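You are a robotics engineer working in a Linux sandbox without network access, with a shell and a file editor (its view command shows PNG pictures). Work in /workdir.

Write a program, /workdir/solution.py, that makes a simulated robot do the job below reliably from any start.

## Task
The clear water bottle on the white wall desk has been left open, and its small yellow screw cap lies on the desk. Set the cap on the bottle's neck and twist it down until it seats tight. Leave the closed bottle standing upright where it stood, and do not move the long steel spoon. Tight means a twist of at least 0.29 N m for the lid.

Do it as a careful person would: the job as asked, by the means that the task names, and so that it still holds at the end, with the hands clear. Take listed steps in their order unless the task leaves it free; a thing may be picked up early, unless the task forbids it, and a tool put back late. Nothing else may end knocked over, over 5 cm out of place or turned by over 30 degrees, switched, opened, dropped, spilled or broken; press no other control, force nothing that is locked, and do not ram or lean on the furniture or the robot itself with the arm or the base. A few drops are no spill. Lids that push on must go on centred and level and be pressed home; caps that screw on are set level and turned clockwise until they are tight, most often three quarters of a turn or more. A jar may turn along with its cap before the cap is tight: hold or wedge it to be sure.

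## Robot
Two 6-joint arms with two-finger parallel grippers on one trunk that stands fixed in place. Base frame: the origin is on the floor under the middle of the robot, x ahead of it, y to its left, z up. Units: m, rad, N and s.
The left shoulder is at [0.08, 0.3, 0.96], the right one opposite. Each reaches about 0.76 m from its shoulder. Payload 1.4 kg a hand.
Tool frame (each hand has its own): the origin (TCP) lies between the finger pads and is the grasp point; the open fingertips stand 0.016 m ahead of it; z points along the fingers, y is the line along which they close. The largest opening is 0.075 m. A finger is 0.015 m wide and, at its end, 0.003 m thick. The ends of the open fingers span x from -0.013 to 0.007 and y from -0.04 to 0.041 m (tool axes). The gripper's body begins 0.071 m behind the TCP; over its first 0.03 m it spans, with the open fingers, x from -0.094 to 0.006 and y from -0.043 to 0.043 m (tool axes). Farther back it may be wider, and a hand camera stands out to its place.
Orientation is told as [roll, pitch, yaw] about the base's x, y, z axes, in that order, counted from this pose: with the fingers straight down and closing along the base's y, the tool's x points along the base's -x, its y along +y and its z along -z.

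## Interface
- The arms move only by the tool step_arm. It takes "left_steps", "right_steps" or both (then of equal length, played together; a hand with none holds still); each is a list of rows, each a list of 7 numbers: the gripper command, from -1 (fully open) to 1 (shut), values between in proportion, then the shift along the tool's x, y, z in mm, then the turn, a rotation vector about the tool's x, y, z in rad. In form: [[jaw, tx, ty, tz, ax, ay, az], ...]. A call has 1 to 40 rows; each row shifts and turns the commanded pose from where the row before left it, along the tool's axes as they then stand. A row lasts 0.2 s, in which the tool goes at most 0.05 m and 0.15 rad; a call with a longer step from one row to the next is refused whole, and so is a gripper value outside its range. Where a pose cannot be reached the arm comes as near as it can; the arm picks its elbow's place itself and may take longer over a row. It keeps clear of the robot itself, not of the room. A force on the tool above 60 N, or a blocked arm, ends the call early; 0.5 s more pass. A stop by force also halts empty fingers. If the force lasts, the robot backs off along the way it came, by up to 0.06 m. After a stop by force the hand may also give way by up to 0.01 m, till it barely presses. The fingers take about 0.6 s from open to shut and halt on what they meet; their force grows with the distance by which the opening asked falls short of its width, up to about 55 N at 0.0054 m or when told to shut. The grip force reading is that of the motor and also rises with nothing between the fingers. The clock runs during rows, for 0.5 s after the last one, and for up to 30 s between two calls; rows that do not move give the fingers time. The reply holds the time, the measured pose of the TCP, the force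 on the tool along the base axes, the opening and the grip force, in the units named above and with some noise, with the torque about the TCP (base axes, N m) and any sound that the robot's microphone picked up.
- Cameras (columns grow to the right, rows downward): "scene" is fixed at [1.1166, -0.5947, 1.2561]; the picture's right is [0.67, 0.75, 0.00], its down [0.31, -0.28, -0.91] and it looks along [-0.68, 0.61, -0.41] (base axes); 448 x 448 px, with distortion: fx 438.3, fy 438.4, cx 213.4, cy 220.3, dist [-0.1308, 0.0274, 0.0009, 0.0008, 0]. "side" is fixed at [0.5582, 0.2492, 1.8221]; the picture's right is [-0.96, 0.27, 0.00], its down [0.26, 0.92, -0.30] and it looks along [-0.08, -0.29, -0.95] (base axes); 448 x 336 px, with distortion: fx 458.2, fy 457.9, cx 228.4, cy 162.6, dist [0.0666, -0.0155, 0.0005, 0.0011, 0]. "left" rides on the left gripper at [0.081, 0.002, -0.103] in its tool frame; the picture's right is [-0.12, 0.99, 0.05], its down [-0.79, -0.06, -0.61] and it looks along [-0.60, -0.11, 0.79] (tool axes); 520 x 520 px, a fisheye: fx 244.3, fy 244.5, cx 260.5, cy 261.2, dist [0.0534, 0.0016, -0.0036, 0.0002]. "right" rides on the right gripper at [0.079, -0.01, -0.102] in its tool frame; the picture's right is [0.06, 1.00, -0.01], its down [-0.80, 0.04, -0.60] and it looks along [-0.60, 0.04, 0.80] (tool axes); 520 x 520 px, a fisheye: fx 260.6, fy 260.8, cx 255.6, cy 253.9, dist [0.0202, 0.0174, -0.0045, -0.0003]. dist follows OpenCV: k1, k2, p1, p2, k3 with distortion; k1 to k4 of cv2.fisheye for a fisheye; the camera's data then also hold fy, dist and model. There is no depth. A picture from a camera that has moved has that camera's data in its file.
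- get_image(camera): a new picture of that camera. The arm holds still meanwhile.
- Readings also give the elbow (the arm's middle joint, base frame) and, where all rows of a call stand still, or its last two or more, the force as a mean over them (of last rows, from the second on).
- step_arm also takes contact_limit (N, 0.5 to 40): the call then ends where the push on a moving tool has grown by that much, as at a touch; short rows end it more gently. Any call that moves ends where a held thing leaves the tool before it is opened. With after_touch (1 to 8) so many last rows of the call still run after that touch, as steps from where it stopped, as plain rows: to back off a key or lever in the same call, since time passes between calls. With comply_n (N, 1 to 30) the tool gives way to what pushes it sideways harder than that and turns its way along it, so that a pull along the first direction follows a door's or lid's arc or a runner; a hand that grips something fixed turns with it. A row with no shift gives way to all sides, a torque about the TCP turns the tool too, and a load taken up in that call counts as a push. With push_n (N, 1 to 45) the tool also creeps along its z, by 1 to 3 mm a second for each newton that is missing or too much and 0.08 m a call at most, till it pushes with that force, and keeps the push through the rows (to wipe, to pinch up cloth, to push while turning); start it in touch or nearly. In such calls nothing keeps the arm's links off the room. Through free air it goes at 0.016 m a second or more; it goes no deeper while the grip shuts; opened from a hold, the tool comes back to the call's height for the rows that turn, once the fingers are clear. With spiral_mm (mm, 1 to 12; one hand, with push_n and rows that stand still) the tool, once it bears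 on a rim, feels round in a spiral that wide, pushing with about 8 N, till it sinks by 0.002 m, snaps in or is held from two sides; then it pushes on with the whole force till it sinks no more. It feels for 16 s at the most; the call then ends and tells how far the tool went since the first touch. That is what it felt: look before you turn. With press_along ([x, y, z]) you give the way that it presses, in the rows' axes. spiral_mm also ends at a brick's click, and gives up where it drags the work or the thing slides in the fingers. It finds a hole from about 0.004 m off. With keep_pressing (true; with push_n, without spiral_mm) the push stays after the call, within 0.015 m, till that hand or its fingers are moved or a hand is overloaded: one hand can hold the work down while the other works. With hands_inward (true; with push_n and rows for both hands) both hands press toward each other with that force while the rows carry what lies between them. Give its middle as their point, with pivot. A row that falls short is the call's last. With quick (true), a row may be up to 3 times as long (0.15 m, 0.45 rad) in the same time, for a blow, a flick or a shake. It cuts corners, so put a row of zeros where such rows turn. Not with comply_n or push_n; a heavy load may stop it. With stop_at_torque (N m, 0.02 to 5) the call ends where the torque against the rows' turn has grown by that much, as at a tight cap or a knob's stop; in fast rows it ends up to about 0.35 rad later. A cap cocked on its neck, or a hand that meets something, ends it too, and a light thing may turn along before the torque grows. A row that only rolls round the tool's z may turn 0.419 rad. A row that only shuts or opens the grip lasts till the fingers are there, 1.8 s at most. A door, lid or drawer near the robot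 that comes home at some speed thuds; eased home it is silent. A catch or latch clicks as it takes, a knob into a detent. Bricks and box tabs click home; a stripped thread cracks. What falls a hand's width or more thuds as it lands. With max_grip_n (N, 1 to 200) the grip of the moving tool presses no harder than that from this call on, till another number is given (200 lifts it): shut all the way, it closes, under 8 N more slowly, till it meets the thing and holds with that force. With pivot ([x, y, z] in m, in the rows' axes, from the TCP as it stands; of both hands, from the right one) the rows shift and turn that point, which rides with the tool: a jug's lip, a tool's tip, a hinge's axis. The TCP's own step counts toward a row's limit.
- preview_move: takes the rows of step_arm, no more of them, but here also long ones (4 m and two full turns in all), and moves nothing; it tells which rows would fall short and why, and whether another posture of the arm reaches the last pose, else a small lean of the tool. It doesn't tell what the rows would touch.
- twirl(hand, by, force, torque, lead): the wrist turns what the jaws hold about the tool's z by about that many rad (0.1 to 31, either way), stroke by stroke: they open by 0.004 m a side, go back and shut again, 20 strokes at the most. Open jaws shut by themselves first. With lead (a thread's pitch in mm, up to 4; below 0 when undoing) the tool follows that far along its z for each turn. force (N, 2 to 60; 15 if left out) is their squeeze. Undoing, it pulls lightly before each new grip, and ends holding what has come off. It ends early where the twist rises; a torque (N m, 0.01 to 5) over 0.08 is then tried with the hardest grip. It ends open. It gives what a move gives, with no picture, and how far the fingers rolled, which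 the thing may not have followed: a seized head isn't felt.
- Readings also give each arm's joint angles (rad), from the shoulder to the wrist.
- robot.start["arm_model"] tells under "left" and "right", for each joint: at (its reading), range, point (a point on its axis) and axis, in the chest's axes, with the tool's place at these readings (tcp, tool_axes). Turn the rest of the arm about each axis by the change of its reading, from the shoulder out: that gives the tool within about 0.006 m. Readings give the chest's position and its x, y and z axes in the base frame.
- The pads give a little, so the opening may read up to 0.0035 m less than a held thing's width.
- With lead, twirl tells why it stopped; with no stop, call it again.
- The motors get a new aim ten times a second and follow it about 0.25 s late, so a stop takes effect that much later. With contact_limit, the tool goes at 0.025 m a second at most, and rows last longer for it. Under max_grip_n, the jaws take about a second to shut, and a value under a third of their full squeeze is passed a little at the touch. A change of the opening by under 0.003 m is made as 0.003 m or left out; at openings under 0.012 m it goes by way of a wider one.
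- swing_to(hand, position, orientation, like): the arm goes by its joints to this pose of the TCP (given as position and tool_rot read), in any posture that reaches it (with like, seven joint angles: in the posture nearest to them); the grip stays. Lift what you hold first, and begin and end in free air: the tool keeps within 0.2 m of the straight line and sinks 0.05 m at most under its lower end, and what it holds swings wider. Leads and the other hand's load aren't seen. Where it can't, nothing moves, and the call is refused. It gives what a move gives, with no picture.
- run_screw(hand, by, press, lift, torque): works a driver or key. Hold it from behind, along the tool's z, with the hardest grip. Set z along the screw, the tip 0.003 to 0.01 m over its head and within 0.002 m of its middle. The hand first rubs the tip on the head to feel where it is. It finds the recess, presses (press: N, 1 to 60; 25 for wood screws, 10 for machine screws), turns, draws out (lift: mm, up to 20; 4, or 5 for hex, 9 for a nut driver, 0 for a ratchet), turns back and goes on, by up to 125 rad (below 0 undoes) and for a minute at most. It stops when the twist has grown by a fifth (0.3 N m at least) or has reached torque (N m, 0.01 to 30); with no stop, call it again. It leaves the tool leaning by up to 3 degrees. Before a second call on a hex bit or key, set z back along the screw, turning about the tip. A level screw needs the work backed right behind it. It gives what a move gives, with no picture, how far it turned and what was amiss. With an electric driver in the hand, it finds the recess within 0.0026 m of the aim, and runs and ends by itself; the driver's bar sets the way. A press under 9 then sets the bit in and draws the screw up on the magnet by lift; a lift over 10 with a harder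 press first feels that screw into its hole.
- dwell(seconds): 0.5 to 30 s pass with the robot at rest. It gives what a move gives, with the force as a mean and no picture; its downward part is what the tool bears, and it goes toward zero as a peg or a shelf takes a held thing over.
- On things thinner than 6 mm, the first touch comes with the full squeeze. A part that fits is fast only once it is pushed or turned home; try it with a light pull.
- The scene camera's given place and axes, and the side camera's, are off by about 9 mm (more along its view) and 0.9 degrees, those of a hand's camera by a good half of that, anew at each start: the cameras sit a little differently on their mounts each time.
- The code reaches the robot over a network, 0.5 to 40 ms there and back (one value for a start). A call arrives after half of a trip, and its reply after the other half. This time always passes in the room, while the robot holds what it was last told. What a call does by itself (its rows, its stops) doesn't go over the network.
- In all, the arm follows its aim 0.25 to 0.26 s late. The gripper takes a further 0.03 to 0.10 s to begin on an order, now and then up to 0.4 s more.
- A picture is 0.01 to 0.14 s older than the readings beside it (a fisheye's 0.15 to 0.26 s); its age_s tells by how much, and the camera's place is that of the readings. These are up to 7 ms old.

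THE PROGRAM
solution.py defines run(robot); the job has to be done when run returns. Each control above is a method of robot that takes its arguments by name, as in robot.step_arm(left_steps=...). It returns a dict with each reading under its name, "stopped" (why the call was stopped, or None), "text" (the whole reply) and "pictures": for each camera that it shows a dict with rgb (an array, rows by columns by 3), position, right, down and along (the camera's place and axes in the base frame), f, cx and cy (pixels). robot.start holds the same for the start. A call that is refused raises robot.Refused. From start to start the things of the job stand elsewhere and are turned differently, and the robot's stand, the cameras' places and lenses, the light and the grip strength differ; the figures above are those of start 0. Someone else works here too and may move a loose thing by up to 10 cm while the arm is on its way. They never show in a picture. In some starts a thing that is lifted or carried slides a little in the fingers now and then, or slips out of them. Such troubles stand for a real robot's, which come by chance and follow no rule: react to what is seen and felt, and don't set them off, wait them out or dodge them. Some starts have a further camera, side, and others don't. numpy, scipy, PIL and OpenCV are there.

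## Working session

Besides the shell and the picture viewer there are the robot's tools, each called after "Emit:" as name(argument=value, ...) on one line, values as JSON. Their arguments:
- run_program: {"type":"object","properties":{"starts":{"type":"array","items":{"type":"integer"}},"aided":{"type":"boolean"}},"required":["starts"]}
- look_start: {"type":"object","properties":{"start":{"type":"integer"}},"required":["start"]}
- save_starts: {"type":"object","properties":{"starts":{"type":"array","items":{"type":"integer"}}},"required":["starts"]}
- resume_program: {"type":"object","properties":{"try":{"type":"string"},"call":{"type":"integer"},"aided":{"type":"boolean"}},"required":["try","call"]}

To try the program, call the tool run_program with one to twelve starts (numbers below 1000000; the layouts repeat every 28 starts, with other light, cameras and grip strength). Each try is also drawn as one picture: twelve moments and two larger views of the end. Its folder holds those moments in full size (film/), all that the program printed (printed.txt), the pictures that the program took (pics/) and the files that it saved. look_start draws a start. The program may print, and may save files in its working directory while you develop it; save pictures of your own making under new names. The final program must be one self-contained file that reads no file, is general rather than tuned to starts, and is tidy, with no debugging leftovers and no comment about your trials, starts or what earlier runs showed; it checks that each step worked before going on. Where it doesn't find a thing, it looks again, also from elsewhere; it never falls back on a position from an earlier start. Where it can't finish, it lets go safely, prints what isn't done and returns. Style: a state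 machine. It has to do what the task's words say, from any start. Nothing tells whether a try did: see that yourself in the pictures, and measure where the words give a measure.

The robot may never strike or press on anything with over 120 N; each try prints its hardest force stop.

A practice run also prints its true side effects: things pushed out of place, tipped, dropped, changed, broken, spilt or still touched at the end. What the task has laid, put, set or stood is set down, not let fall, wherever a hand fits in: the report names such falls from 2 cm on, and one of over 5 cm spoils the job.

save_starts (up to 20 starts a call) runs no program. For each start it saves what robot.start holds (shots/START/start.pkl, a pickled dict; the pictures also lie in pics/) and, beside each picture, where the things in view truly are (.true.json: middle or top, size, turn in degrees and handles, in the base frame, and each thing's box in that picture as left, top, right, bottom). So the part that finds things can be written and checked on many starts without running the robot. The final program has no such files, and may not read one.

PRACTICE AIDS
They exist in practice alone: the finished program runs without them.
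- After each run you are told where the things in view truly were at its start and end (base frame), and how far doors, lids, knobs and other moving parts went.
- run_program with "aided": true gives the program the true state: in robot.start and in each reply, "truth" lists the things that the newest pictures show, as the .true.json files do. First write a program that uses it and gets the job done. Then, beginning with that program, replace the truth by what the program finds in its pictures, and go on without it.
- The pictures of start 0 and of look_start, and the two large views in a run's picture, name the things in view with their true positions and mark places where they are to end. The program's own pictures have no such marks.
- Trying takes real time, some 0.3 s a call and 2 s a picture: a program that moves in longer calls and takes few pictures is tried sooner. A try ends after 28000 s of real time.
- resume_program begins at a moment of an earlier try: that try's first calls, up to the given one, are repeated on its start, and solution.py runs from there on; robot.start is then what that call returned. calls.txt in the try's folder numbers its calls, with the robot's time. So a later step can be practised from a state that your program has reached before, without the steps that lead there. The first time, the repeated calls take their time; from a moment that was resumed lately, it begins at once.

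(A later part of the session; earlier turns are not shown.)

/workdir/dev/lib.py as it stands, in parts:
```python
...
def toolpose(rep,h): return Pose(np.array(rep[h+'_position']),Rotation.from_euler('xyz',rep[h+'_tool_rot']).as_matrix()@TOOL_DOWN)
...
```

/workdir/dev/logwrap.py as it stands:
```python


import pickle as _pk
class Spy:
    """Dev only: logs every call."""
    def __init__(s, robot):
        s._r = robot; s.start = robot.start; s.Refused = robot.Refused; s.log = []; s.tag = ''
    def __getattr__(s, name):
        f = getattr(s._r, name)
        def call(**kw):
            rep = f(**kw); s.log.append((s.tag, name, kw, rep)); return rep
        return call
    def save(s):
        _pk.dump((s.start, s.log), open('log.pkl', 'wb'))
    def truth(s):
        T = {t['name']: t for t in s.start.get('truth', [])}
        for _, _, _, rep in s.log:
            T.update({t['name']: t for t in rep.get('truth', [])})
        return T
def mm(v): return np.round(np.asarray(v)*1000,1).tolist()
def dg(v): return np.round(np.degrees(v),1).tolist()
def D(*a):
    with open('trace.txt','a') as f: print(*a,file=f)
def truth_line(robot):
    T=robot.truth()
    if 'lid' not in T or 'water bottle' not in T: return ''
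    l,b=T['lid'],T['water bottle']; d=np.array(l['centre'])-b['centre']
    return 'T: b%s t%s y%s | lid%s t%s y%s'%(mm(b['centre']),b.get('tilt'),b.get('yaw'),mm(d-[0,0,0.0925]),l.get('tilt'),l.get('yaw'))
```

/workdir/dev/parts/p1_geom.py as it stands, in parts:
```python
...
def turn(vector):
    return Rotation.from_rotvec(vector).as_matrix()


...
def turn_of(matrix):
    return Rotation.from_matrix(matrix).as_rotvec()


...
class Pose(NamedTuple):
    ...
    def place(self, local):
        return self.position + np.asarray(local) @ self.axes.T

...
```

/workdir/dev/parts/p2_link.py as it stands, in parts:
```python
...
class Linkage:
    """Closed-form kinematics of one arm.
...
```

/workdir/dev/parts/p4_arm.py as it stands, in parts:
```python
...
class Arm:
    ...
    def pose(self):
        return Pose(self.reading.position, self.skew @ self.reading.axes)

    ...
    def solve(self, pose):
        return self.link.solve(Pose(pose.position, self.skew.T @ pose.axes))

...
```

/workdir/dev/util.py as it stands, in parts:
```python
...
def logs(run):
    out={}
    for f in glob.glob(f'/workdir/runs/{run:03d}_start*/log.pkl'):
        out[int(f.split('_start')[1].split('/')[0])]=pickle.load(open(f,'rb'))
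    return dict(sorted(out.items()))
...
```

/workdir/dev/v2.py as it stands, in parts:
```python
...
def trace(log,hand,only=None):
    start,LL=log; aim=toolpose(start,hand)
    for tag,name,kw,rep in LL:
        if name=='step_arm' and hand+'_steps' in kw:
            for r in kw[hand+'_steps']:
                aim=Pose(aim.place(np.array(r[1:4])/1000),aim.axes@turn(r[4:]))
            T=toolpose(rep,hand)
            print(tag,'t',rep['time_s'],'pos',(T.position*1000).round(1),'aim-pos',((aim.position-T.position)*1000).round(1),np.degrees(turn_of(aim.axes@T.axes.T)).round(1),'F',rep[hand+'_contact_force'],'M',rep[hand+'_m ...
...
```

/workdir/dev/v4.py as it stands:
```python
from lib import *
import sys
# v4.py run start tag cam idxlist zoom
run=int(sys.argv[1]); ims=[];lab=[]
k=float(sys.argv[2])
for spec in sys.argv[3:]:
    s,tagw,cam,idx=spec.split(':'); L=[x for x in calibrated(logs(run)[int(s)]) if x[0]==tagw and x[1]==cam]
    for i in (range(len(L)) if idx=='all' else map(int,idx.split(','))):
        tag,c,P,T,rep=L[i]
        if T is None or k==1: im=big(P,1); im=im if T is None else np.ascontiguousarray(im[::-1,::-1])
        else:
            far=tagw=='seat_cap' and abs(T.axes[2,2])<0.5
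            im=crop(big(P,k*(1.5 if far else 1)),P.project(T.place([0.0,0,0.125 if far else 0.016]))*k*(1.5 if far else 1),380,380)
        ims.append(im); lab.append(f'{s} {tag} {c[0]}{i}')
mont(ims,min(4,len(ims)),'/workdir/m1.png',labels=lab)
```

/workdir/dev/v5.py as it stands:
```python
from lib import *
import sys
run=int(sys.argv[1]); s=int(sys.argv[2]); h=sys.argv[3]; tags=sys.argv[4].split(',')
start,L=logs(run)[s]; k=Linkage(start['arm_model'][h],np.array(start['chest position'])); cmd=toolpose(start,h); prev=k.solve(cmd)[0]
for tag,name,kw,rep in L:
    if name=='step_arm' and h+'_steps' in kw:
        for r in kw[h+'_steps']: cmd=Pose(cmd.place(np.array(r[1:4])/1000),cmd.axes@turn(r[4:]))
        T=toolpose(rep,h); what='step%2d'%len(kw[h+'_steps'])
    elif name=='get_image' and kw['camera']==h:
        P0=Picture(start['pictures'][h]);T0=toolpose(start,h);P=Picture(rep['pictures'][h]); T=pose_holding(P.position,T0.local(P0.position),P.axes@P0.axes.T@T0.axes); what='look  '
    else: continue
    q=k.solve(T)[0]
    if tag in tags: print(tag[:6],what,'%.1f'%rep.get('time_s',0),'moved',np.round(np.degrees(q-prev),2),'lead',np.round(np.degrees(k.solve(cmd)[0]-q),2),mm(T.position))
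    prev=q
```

```bash
cd /workdir; cat > dev/tr.sh <<'E'
#!/bin/bash
# tr.sh run start [grep -v pattern]
sed 's/, / /g; s/\.0\([] ]\)/\1/g' /workdir/runs/$(printf %03d $1)_start$2/trace.txt | grep -Ev "${3:-^ZZZ}"
E
chmod +x dev/tr.sh; dev/tr.sh 12 17 '^  cap|^    |sight'; dev/tr.sh 12 7 '^    |sight' ;  dev/tr.sh 12 23 '^  cap|^    |sight'
```

```text
rise
survey
study
 study [4.8 0.6 1.4] 0.81 [-2.5 2.8] T: b[478 300 849] t0 y-83 | lid[81 -200 -192.5] t0 y-40.0
plan
 plan [480.2 303.1 946] [573.2 111.2 754] [0 0 0] 0 38.0
pick_cap
  miss [0.9 -0.2 -0.5]
  width 0.0309
  held [-0.4 -0.7 0.7]
seat_cap
  ring [-4 1 0.9] 0.96
  far [-0.5 4.6 8] 0.5 [-2.7 -1.2]
  gauge [-1 3.4 33.4] T: b[478 300 849] t0 y-83 | lid[-1 3 34.5] t2 y-53.0
  gauge [-0 0.5 21.8] T: b[478 300 849] t0 y-83 | lid[0 0 22.5] t2 y-53.0
  gauge [0 0.2 12.6] T: b[478 300 850] t1 y-83 | lid[2 2 13.5] t1 y-52.0
hold_bottle
  body [1.6 7.5 3.5] 0.66 [-0.6 0.3]
  body [-0.3 -0.3 3] 0.62 [-0.8 0.4]
  body [1.4 -0.2 2] 0.43 [-1 0.5]
  body [2.6 -3.5 1.3] 0.53 [-0.7 0.3]
  miss [2.2 -4.1 0.8]
  body [-0.5 0.1 0.4] 0.5 [-1.1 0.5]
  miss [-1.2 -1.8 1.4]
  width 0.0605 T: b[478 300 850] t1 y-84 | lid[2 2 13.5] t2 y-52.0
twist
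  twist 0.18 0.15 0.09 0.09 0.16 0.10 0.19 26.6 [-1.7 1.3 -2.2] 0.0309 T: b[478 300 849] t1 y-83 | lid[1 0 14.5] t0 y-79.0
regrip
  miss [1.5 -2 0.5]
twist
  twist 0.08 0.11 0.15 0.13 0.15 0.11 0.13 0.12 0.21 0.14 0.11 0.15 0.11 0.13 81.3 [-2.7 2.9 -4.3] 0.0306 T: b[479 299 849] t0 y-83 | lid[0 0 13.5] t0 y-133.0
regrip
  miss [2.5 -2 3.5]
  miss [1 0.4 2.2]
twist
  twist 0.16 0.12 0.14 0.19 0.15 0.12 0.07 0.14 0.14 0.13 0.13 0.17 0.16 0.10 136.2 [-2 4.1 -4] 0.0309 T: b[479 299 849] t0 y-83 | lid[0 0 12.5] t0 y173.0
regrip
  miss [1.5 -4.5 1.7]
  miss [1.1 -0.6 -0.9]
twist
  twist 0.16 0.11 0.12 0.06 0.11 0.12 0.14 0.15 0.16 0.19 0.09 0.12 0.11 0.09 190.6 [-3.3 3.7 -4.4] 0.0306 T: b[478 299 849] t0 y-83 | lid[0 0 12.5] t1 y120.0
regrip
  miss [0.8 -6 2.3]
  miss [0.5 -0.7 1.9]
twist
  twist 0.15 0.11 0.12 0.15 0.10 0.19 0.16 0.11 0.14 0.11 0.19 0.21 0.17 0.14 244.9 [-3.5 3.2 -4.3] 0.0306 T: b[478 299 849] t0 y-83 | lid[0 0 11.5] t1 y66.0
regrip
  miss [3.6 -5.7 4.8]
  miss [1 -0.6 1.3]
twist
  twist 0.12 0.15 0.14 0.14 0.17 0.21 0.17 0.34 1.00 276.9 [-0.1 2.1 -2] 0.0306 T: b[480 299 849] t1 y-85 | lid[0 -1 11.5] t0 y35.0
let_go
leave
rise
survey
study
 study [-1.2 -6.7 3.9] 0.79 [2.1 1.6] T: b[579 96 844] t0 y-77 | lid[59 -50 -192.5] t0 y-50.0
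plan
 plan [583.8 96.8 935.1] [638.8 43.2 743.3] [-30 90 0] 36 45.0
shift_bottle
carry [-30 90 0] 34.0
  ring [-1.6 0.1 1] 1.0
  ring [1.9 -0 -0.9] 1.0
  ring [1.2 -0.4 -0.9] 0.99
  ring [1.1 -0.2 -0.2] 0.99
  miss [-0.1 -0.3 0.7]
  width 0.0262
  ring [0.8 -0.8 -0.2] 0.77
  ring [-0.3 0.3 0.2] 0.77
  carried [-9.2 3.2 1.4] [-8.8  2.8 -6.8] T: b[567 101 845] t2 y-77 | lid[71 -55 -193.5] t0 y-50.0
  ring [-0.4 0.2 -0.1] 0.82
  carried [-9.6 3.1 0.9] [ 6.  -2.2 -2.6] T: b[536 190 845] t1 y-77 | lid[102 -144 -193.5] t0 y-50.0
  down [-0.1 -1.4 0.4] [ 4.  -0.9  2.7] T: b[542 188 846] t4 y-76 | lid[96 -142 -194.5] t0 y-50.0
study
 study [-16.2 6.7 -0] 0.8 [-0.1 -0.1] T: b[533 192 844] t0 y-77 | lid[105 -146 -192.5] t0 y-50.0
  cap [7.9 4.2 -1.1]
plan
 plan [537.2 191.8 935] [646.7 47.4 742.2] [0 0 0] 0 38.0
pick_cap
  cap [-3 -0.8 -0.7] 1 [-1.7 0.6]
  cap [-3.3 -3.3 1.4] 0.99 [-0.9 0.2]
  cap [-0.7 0.3 0.1] 1 [0.1 -0.4]
  cap [0.4 -0 0.1] 1 [-0.3 -0.1]
  miss [-0 0.6 -0.8]
  width 0.0304
  cap [-0.2 0.2 0.7] 0.89 [-0.6 0.4]
  held [2.6 0.2 -0.2]
seat_cap
  ring [-1.6 -0.4 -0.5] 1.0
  far [-5.4 0.7 8.3] 0.49 [1.9 -4.9]
  gauge [1.8 1.1 33.7] T: b[533 192 844] t0 y-77 | lid[2 1 34.5] t0 y-69.0
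  gauge [0.5 -0.4 20.4] T: b[533 192 844] t0 y-77 | lid[0 0 22.5] t0 y-69.0
  gauge [-0.3 -0.1 12.6] T: b[534 191 845] t0 y-77 | lid[1 0 13.5] t0 y-69.0
hold_bottle
  body [2.5 3.4 2.8] 0.79 [0.2 -0.2]
  body [-0.5 5.4 4.8] 0.75 [0 0]
  body [-4.5 -4.8 1] 0.58 [0.4 -0.3]
  body [4.5 6 3.3] 0.5 [0 0]
  miss [3.5 5.2 2.2]
  body [7.7 4.8 8.3] 0.46 [3.7 -3.5]
  miss [9.9 9.7 7.3]
  body [-7.2 -5.7 -7] 0.6 [0.8 -0.8]
  miss [2.1 2.1 -7.2]
  body [0.4 0.2 -1] 0.59 [0.8 -0.8]
  miss [3.8 3.2 -1.1]
  body [-0.1 0.1 -0] 0.58 [0.8 -0.8]
  miss [3.7 3.2 -1.1]
  body [0.1 -0.1 -0] 0.57 [1.1 -1.1]
  miss [3.9 3.1 -1.1]
  body [1.3 -2.2 -0.6] 0.57 [1.1 -1.1]
rise
survey
study
 study [8.1 6.7 2.3] 0.8 [-3.4 1.2] T: b[733 126 847] t0 y29 | lid[-71 -59 -192.5] t0 y-47.0
plan
 plan [741.2 123.8 956.7] [672.6 62.9 764.8] [-160 80 0] 36 48.0
shift_bottle
carry [-160 80 0] 64.0
  ring [1.4 -6.5 1.8] 0.92
  ring [-8.8 1.7 -0.3] 1.0
  ring [-5 1.4 0.2] 0.78
  ring [-2.1 2.2 -0] 0.75
  miss [-1.2 1.2 -0.7]
  width 0.0255
  ring [-1.7 -0.5 0.4] 0.75
  ring [11.7 -1.9 2] 0.82
  carried [1.7 2.1 5.4] [-9.   3.4 -3.8] T: b[721 129 848] t4 y29 | lid[-59 -62 -193.5] t0 y-47.0
  ring [-0.5 -0.5 -0.5] 0.88
  carried [-9.2 0.5 1] [ 4.5 -1.2 -2.5] T: b[563 208 848] t2 y29 | lid[99 -141 -193.5] t0 y-47.0
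  down [1.4 -0.8 -0.2] [-1.7 -0.2  3.7] T: b[576 206 848] t2 y30 | lid[86 -139 -193.5] t0 y-47.0
study
 study [-6 1.1 -10.2] 0.71 [-0.2 -0.4] T: b[572 205 847] t0 y30 | lid[90 -138 -192.5] t0 y-47.0
plan
 plan [576.1 203.4 948.3] [668.2 66.1 755] [0 0 0] 24 42.0
pick_cap
  miss [4.5 2.1 0.4]
  miss [-1.9 3.6 -1.8]
  miss [1.4 -0.5 0.6]
  width 0.0307
  held [-1.8 0.3 0.6]
seat_cap
  ring [-0.7 -0.3 0.7] 1.0
  far [-4.3 4.5 -2.3] 0.65 [0.2 -2.9]
  gauge [3.9 2.7 33.9] T: b[572 205 847] t0 y30 | lid[4 3 34.5] t0 y-94.0
  gauge [1.3 1.7 23] T: b[572 205 847] t0 y30 | lid[1 2 24.5] t1 y-94.0
  gauge [-3.1 2.1 19.8] T: b[572 205 847] t0 y30 | lid[-3 3 21.5] t1 y-93.0
  gauge [0.1 -0.4 22.9] T: b[572 205 847] t0 y30 | lid[0 0 23.5] t0 y-94.0
  gauge [4.3 -1.3 19.2] T: b[572 205 847] t0 y30 | lid[4 -1 20.5] t0 y-94.0
  gauge [-1.4 -1 23.7] T: b[572 205 847] t0 y30 | lid[-1 -1 24.5] t1 y-94.0
  gauge [1.6 -1.2 22.5] T: b[572 205 847] t0 y30 | lid[2 -1 23.5] t0 y-94.0
  gauge [-0.9 -0.4 22.6] T: b[572 205 847] t0 y30 | lid[-1 0 23.5] t1 y-94.0
  gauge [1.7 -0.4 24.7] T: b[572 205 847] t0 y30 | lid[2 0 25.5] t0 y-94.0
  gauge [-2.4 0.1 23.8] T: b[572 205 847] t0 y30 | lid[-2 1 24.5] t1 y-94.0
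  gauge [0.8 -0.1 25.8] T: b[572 205 847] t0 y30 | lid[1 1 26.5] t0 y-94.0
  gauge [4.8 -0.5 19.1] T: b[572 205 847] t0 y30 | lid[5 0 20.5] t0 y-94.0
  gauge [3.5 -0.1 28.9] T: b[572 205 847] t0 y30 | lid[4 0 29.5] t0 y-94.0
  gauge [0.7 0.1 26.7] T: b[572 205 847] t0 y30 | lid[1 1 27.5] t0 y-94.0
  gauge [0.1 -0.3 12.5] T: b[572 206 847] t1 y30 | lid[2 0 14.5] t1 y-94.0
hold_bottle
  body [6.2 10.4 2.7] 0.77 [-0.8 0.8]
  body [-2 3.6 5] 0.74 [-1.1 1.1]
  body [-5.9 -8.8 0.6] 0.59 [0.3 -0.3]
  body [8.4 3.5 3.4] 0.53 [0.2 -0.2]
  miss [6.7 4.3 2.7]
  body [0.7 -0.2 0.7] 0.56 [0.3 -0.3]
  miss [4.9 4.7 0.5]
  body [0.3 0.8 0.5] 0.56 [0 0]
  miss [5.2 5.5 1.1]
  body [-0.4 -0.6 -0] 0.59 [0 0]
  miss [4 5.3 -0.5]
  body [-2.7 1.5 -0.2] 0.57 [0 0]
  miss [3.5 4.8 -1.1]
  body [-0.2 1.2 0.5] 0.57 [-0.3 0.3]
  miss [3.8 5.6 -0.6]
  body [0.1 -1.1 -0.5] 0.55 [0.5 -0.5]
```

```bash
cd /workdir/dev; cat > t28.py <<'E'
from lib import *
import sys
def jac(k,q):
    p0=k.pose(q); J=[]
    for e in np.eye(6):
        p=k.pose(q+1e-5*e); J.append(np.r_[p.position-p0.position,turn_of(p.axes@p0.axes.T)]/1e-5)
    return np.array(J)
if __name__=='__main__':
 for run in map(int,sys.argv[1].split(',')):
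  for s,(start,L) in logs(run).items():
    for h in ('left','right'):
        k=Linkage(start['arm_model'][h],np.array(start['chest position'])); cmd=toolpose(start,h); A=[];B=[]
        for tag,name,kw,rep in L:
            if name=='step_arm' and h+'_steps' in kw:
                for r in kw[h+'_steps']: cmd=Pose(cmd.place(np.array(r[1:4])/1000),cmd.axes@turn(r[4:]))
                q=k.solve(toolpose(rep,h))[0]
                A.append(k.solve(cmd)[0]-q); B.append(-jac(k,q)@np.r_[rep[h+'_contact_force'],rep[h+'_moment']])
        A=np.array(A);B=np.array(B); out=[]
        for j in range(6):
            c=np.polyfit(A[:,j],B[:,j],1); out.append('k%5.1f off%5.2f r%.2f'%(c[0],np.degrees(-c[1]/c[0]),np.corrcoef(A[:,j],B[:,j])[0,1]))
        print(run,s,h[0],' | '.join(out))
E
python t28.py 11,12; python v5.py 12 23 left seat_cap,shift_bottle | grep -v look; python v4.py 12 1 23:hold_bottle:right:0,1,2,3 7:hold_bottle:right:1,2,3,4
```

```text
11 3 l k 92.7 off-0.11 r0.44 | k -9.2 off-0.78 r-0.15 | k 98.9 off-0.07 r0.71 | k-17.1 off 1.14 r-0.21 | k-13.5 off 0.49 r-0.27 | k 17.0 off 0.03 r0.71
11 3 r k 74.4 off-0.05 r0.44 | k 27.6 off 0.14 r0.45 | k107.1 off 0.33 r0.86 | k-27.7 off-0.15 r-0.45 | k -6.1 off 0.57 r-0.27 | k  5.0 off 0.45 r0.57
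11 17 l k 22.2 off-0.46 r0.24 | k 26.1 off-0.43 r0.38 | k 73.2 off 0.03 r0.62 | k -2.5 off12.00 r-0.04 | k -2.8 off 1.03 r-0.18 | k 14.5 off 0.12 r0.87
11 17 r k 32.7 off-0.13 r0.23 | k 11.6 off 0.97 r0.20 | k 59.3 off-0.32 r0.64 | k -6.1 off 2.40 r-0.12 | k 10.4 off-0.33 r0.57 | k  3.4 off 0.10 r0.45
12 7 l k 64.1 off 0.04 r0.44 | k  6.4 off-2.85 r0.08 | k 90.2 off 0.30 r0.71 | k-25.6 off 0.91 r-0.23 | k -3.1 off-0.06 r-0.13 | k  7.3 off-0.12 r0.56
12 7 r k123.5 off 0.09 r0.51 | k 54.9 off 0.24 r0.91 | k 49.6 off 0.24 r0.68 | k  6.2 off 0.64 r0.22 | k  0.1 off-15.28 r0.00 | k  2.9 off 0.40 r0.18
12 17 l k 15.4 off-0.47 r0.11 | k -2.8 off-2.68 r-0.09 | k 78.1 off 0.02 r0.54 | k-30.9 off 0.89 r-0.25 | k -5.7 off 0.02 r-0.35 | k 14.0 off-0.03 r0.90
12 17 r k 43.0 off 0.04 r0.40 | k 44.6 off 0.28 r0.80 | k 32.2 off-0.36 r0.40 | k -7.5 off 1.08 r-0.22 | k -3.4 off 0.41 r-0.19 | k  9.3 off 0.07 r0.66
12 23 l k 54.4 off-0.01 r0.52 | k 12.8 off-0.91 r0.26 | k 74.3 off 0.26 r0.71 | k-28.2 off 0.26 r-0.37 | k -1.2 off-0.42 r-0.05 | k  5.2 off 0.08 r0.23
12 23 r k 62.3 off 0.10 r0.49 | k 58.8 off-0.09 r0.94 | k 57.2 off-0.25 r0.60 | k  1.3 off-7.43 r0.03 | k -1.7 off-0.41 r-0.08 | k  4.9 off 0.17 r0.47
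shift_ step22 49.0 moved [  0.03  12.05 -45.04  48.54   1.82   1.23] lead [-0.12  1.07 -0.49  0.52  0.02 -0.09] [653.9, 142.8, 992.9]
shift_ step 8 51.2 moved [ -0.33 -11.38  15.57  -2.35   0.58   0.21] lead [-0.17 -0.88  0.89 -0.66  0.28  0.35] [699.5, 128.0, 985.0]
shift_ step 6 53.0 moved [-0.1  -5.4   6.93 -1.66 -0.06  0.06] lead [-0.09 -1.12  1.22 -0.9  -0.12  0.31] [715.7, 122.3, 973.1]
shift_ step 6 54.9 moved [ 0.14 -3.62  4.72 -1.11  0.04 -0.  ] lead [ 0.08 -1.25  1.76 -1.5  -0.32  0.32] [726.7, 121.5, 965.1]
shift_ step 2 55.9 moved [-0.03  0.03  0.17  0.01  0.09  0.01] lead [ 0.03 -0.18  0.2  -0.3   0.02  0.05] [727.2, 121.2, 966.9]
shift_ step 2 58.4 moved [-0.01  0.01 -0.25  0.47  0.06  0.05] lead [ 0.04 -0.19  0.45 -0.77 -0.04  0.  ] [727.6, 121.1, 966.7]
shift_ step 6 60.2 moved [ 0.23 -1.44  6.2  -8.19 -0.23 -0.03] lead [ 0.05 -0.33  2.31  0.07 -0.19 -0.2 ] [724.8, 124.4, 970.3]
shift_ step19 64.6 moved [  5.64  40.75 -64.93  22.68  -5.51  -2.23] lead [ 0.2   1.66  0.24  2.67 -0.12 -0.21] [562.3, 206.1, 966.6]
shift_ step 6 66.5 moved [ 0.06 -1.55 -2.79  9.15 -0.07 -0.15] lead [ 0.25 -1.34 -0.68  0.14 -0.23 -0.1 ] [572.2, 205.0, 964.7]
shift_ step 2 67.4 moved [-0.01  0.1   0.05 -0.03 -0.05 -0.01] lead [ 0.   -0.25  0.32 -0.26  0.16  0.08] [572.3, 204.8, 965.8]
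shift_ step 3 68.9 moved [-0.   -0.01 -0.03 -0.36  0.06  0.01] lead [ 0.01 -0.24  0.34  0.11  0.09  0.07] [571.4, 205.1, 964.2]
shift_ step12 71.9 moved [  0.99  20.91 -13.06  -7.99  -0.8   -0.1 ] lead [-0.05  0.47 -0.4  -0.35 -0.06 -0.38] [491.9, 224.0, 1004.2]
seat_c step40 112.7 moved [ 22.35  30.78  -0.01 -30.31 -44.37 -55.92] lead [ 0.15 -0.65  0.89 -0.34 -0.44 -0.05] [537.3, 206.3, 1050.4]
seat_c step 6 114.4 moved [ 4.51 -3.09  1.69 -1.46 -3.83 -1.95] lead [ 0.1  -1.13  1.4  -0.98 -0.31  0.03] [545.9, 234.5, 1035.7]
seat_c step 9 125.3 moved [-3.07 -5.38 -1.48  7.62  1.67  2.45] lead [-0.28 -0.77 -0.24  0.61  0.54  0.71] [569.5, 210.1, 995.0]
seat_c step 7 127.4 moved [-0.22  0.32 -2.53  1.95  0.24  0.42] lead [-0.34  1.21 -0.95  1.19  0.45  0.64] [566.9, 208.9, 985.5]
seat_c step 5 129.1 moved [-0.03  0.35 -0.86 -0.28  0.03  0.14] lead [-0.43  0.73 -0.08 -0.67  0.42  0.44] [562.6, 209.0, 982.5]
seat_c step 6 130.9 moved [-0.24  0.18 -0.15  1.12 -0.08  0.01] lead [-0.37  0.91  0.12  0.58  0.48  0.4 ] [565.5, 206.6, 985.4]
seat_c step 8 133.2 moved [-0.08 -0.92  0.15  0.9  -0.03  0.01] lead [-0.3  -1.57  0.05 -0.4   0.43  0.31] [569.5, 205.7, 980.3]
seat_c step 8 135.4 moved [-0.05  1.64 -0.2  -0.38 -0.   -0.02] lead [-0.28  0.82  0.19  0.1   0.43  0.34] [566.4, 205.8, 992.5]
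seat_c step 6 137.2 moved [ 0.26 -0.66 -0.07 -0.69  0.03 -0.05] lead [ 0.06 -0.9   0.27 -0.54 -0.28 -0.12] [564.5, 208.4, 984.9]
seat_c step 3 138.4 moved [ 0.04 -0.41  0.18  0.59  0.03 -0.02] lead [ 0.19 -0.55  0.16  0.41 -0.27 -0.12] [567.6, 208.7, 984.0]
seat_c step 5 140.1 moved [ 0.06  0.32 -0.05 -0.57 -0.01 -0.07] lead [ 0.23  0.89  0.27 -0.51 -0.23 -0.02] [565.2, 209.7, 985.2]
seat_c step 3 141.3 moved [-0.04  0.17 -0.15  0.69  0.06  0.01] lead [ 0.24  0.68  0.49  0.07 -0.3  -0.08] [567.2, 209.6, 987.2]
seat_c step 3 142.6 moved [-0.04  0.2  -0.22 -0.84 -0.   -0.05] lead [ 0.21  0.47  0.7  -0.2  -0.22 -0.  ] [563.5, 210.0, 986.0]
seat_c step 5 144.2 moved [-0.02 -0.06  0.19  0.68 -0.05 -0.  ] lead [ 0.19  0.55  0.43  0.26 -0.19 -0.05] [566.7, 209.8, 988.4]
seat_c step 8 146.5 moved [ 0.05 -1.32  0.25  0.76 -0.27 -0.06] lead [ 0.15 -1.49  0.34 -0.6   0.01 -0.02] [570.5, 209.3, 980.3]
seat_c step 8 148.8 moved [ 0.01  1.42  0.25 -0.51 -0.02 -0.06] lead [ 0.12  1.04  0.07 -0.06 -0.05 -0.  ] [569.0, 209.9, 993.5]
seat_c step 6 150.5 moved [-0.02 -0.84  0.93 -1.05 -0.08 -0.29] lead [ 0.13 -0.8   0.45 -0.53 -0.28 -0.06] [569.1, 209.7, 990.2]
seat_c step 5 152.1 moved [-0.05 -0.12  0.07 -0.73  0.03 -0.03] lead [ 0.17 -0.77  0.51 -0.65 -0.3  -0.05] [566.5, 209.6, 988.2]
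seat_c step 8 154.4 moved [ 0.11 -1.59 -0.16  0.19 -0.11 -0.24] lead [ 0.04 -1.28  0.7  -0.86 -0.15  0.17] [567.3, 210.4, 974.2]
```

View /workdir/m1.png

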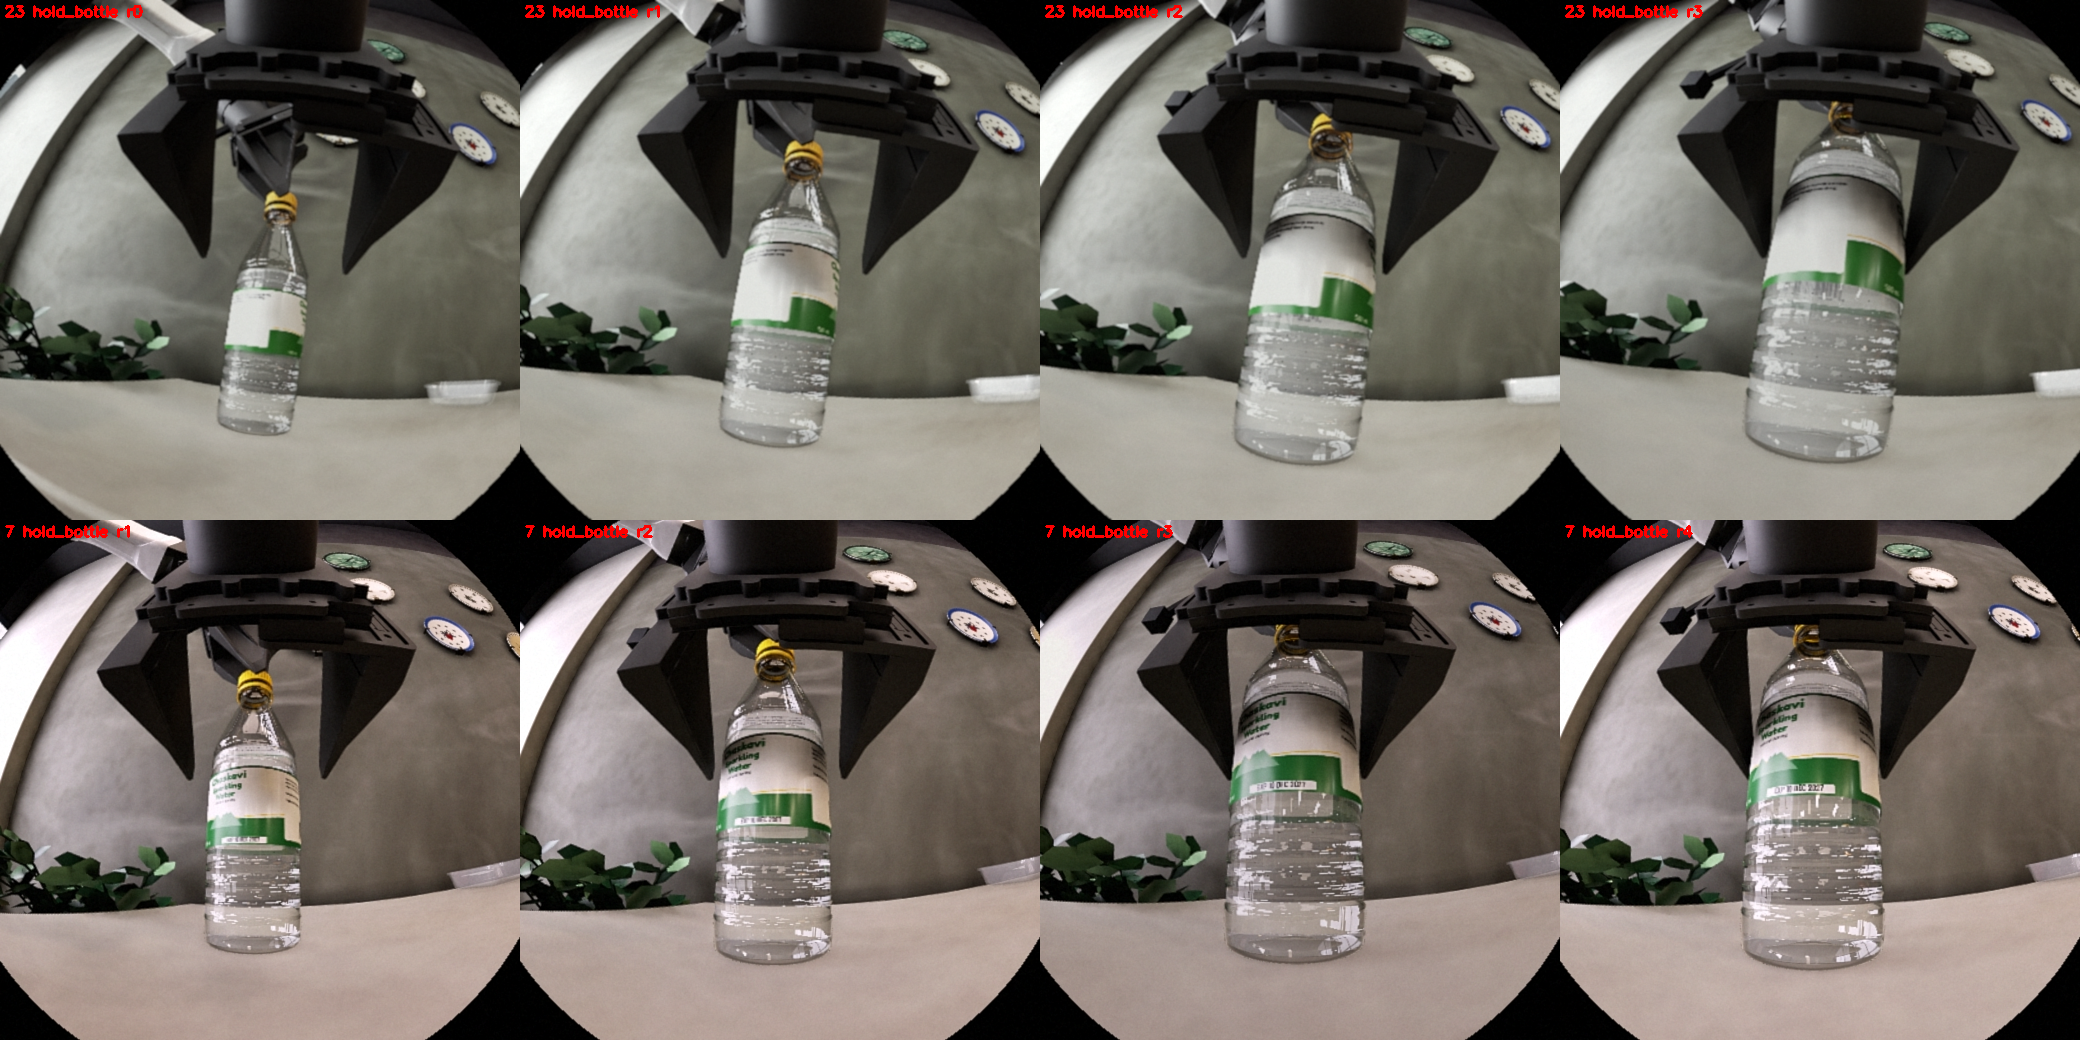

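```bash
cd /workdir && cat dev/build.sh && wc -l dev/parts/*
```

```text
#!/bin/bash
cd /workdir/dev
if [ "$1" = final ]; then cat parts/p*.py | grep -v '#D$' > ../solution.py
else cat parts/p*.py logwrap.py > ../solution.py; fi
python -m py_compile ../solution.py && wc -l ../solution.py
    6 dev/parts/p0_head.py
   84 dev/parts/p1_geom.py
   73 dev/parts/p2_link.py
  197 dev/parts/p3_camera.py
  189 dev/parts/p4_arm.py
  103 dev/parts/p5_things.py
   74 dev/parts/p6_find.py
   83 dev/parts/p7_plan.py
  358 dev/parts/p8_job.py
 1167 total
```

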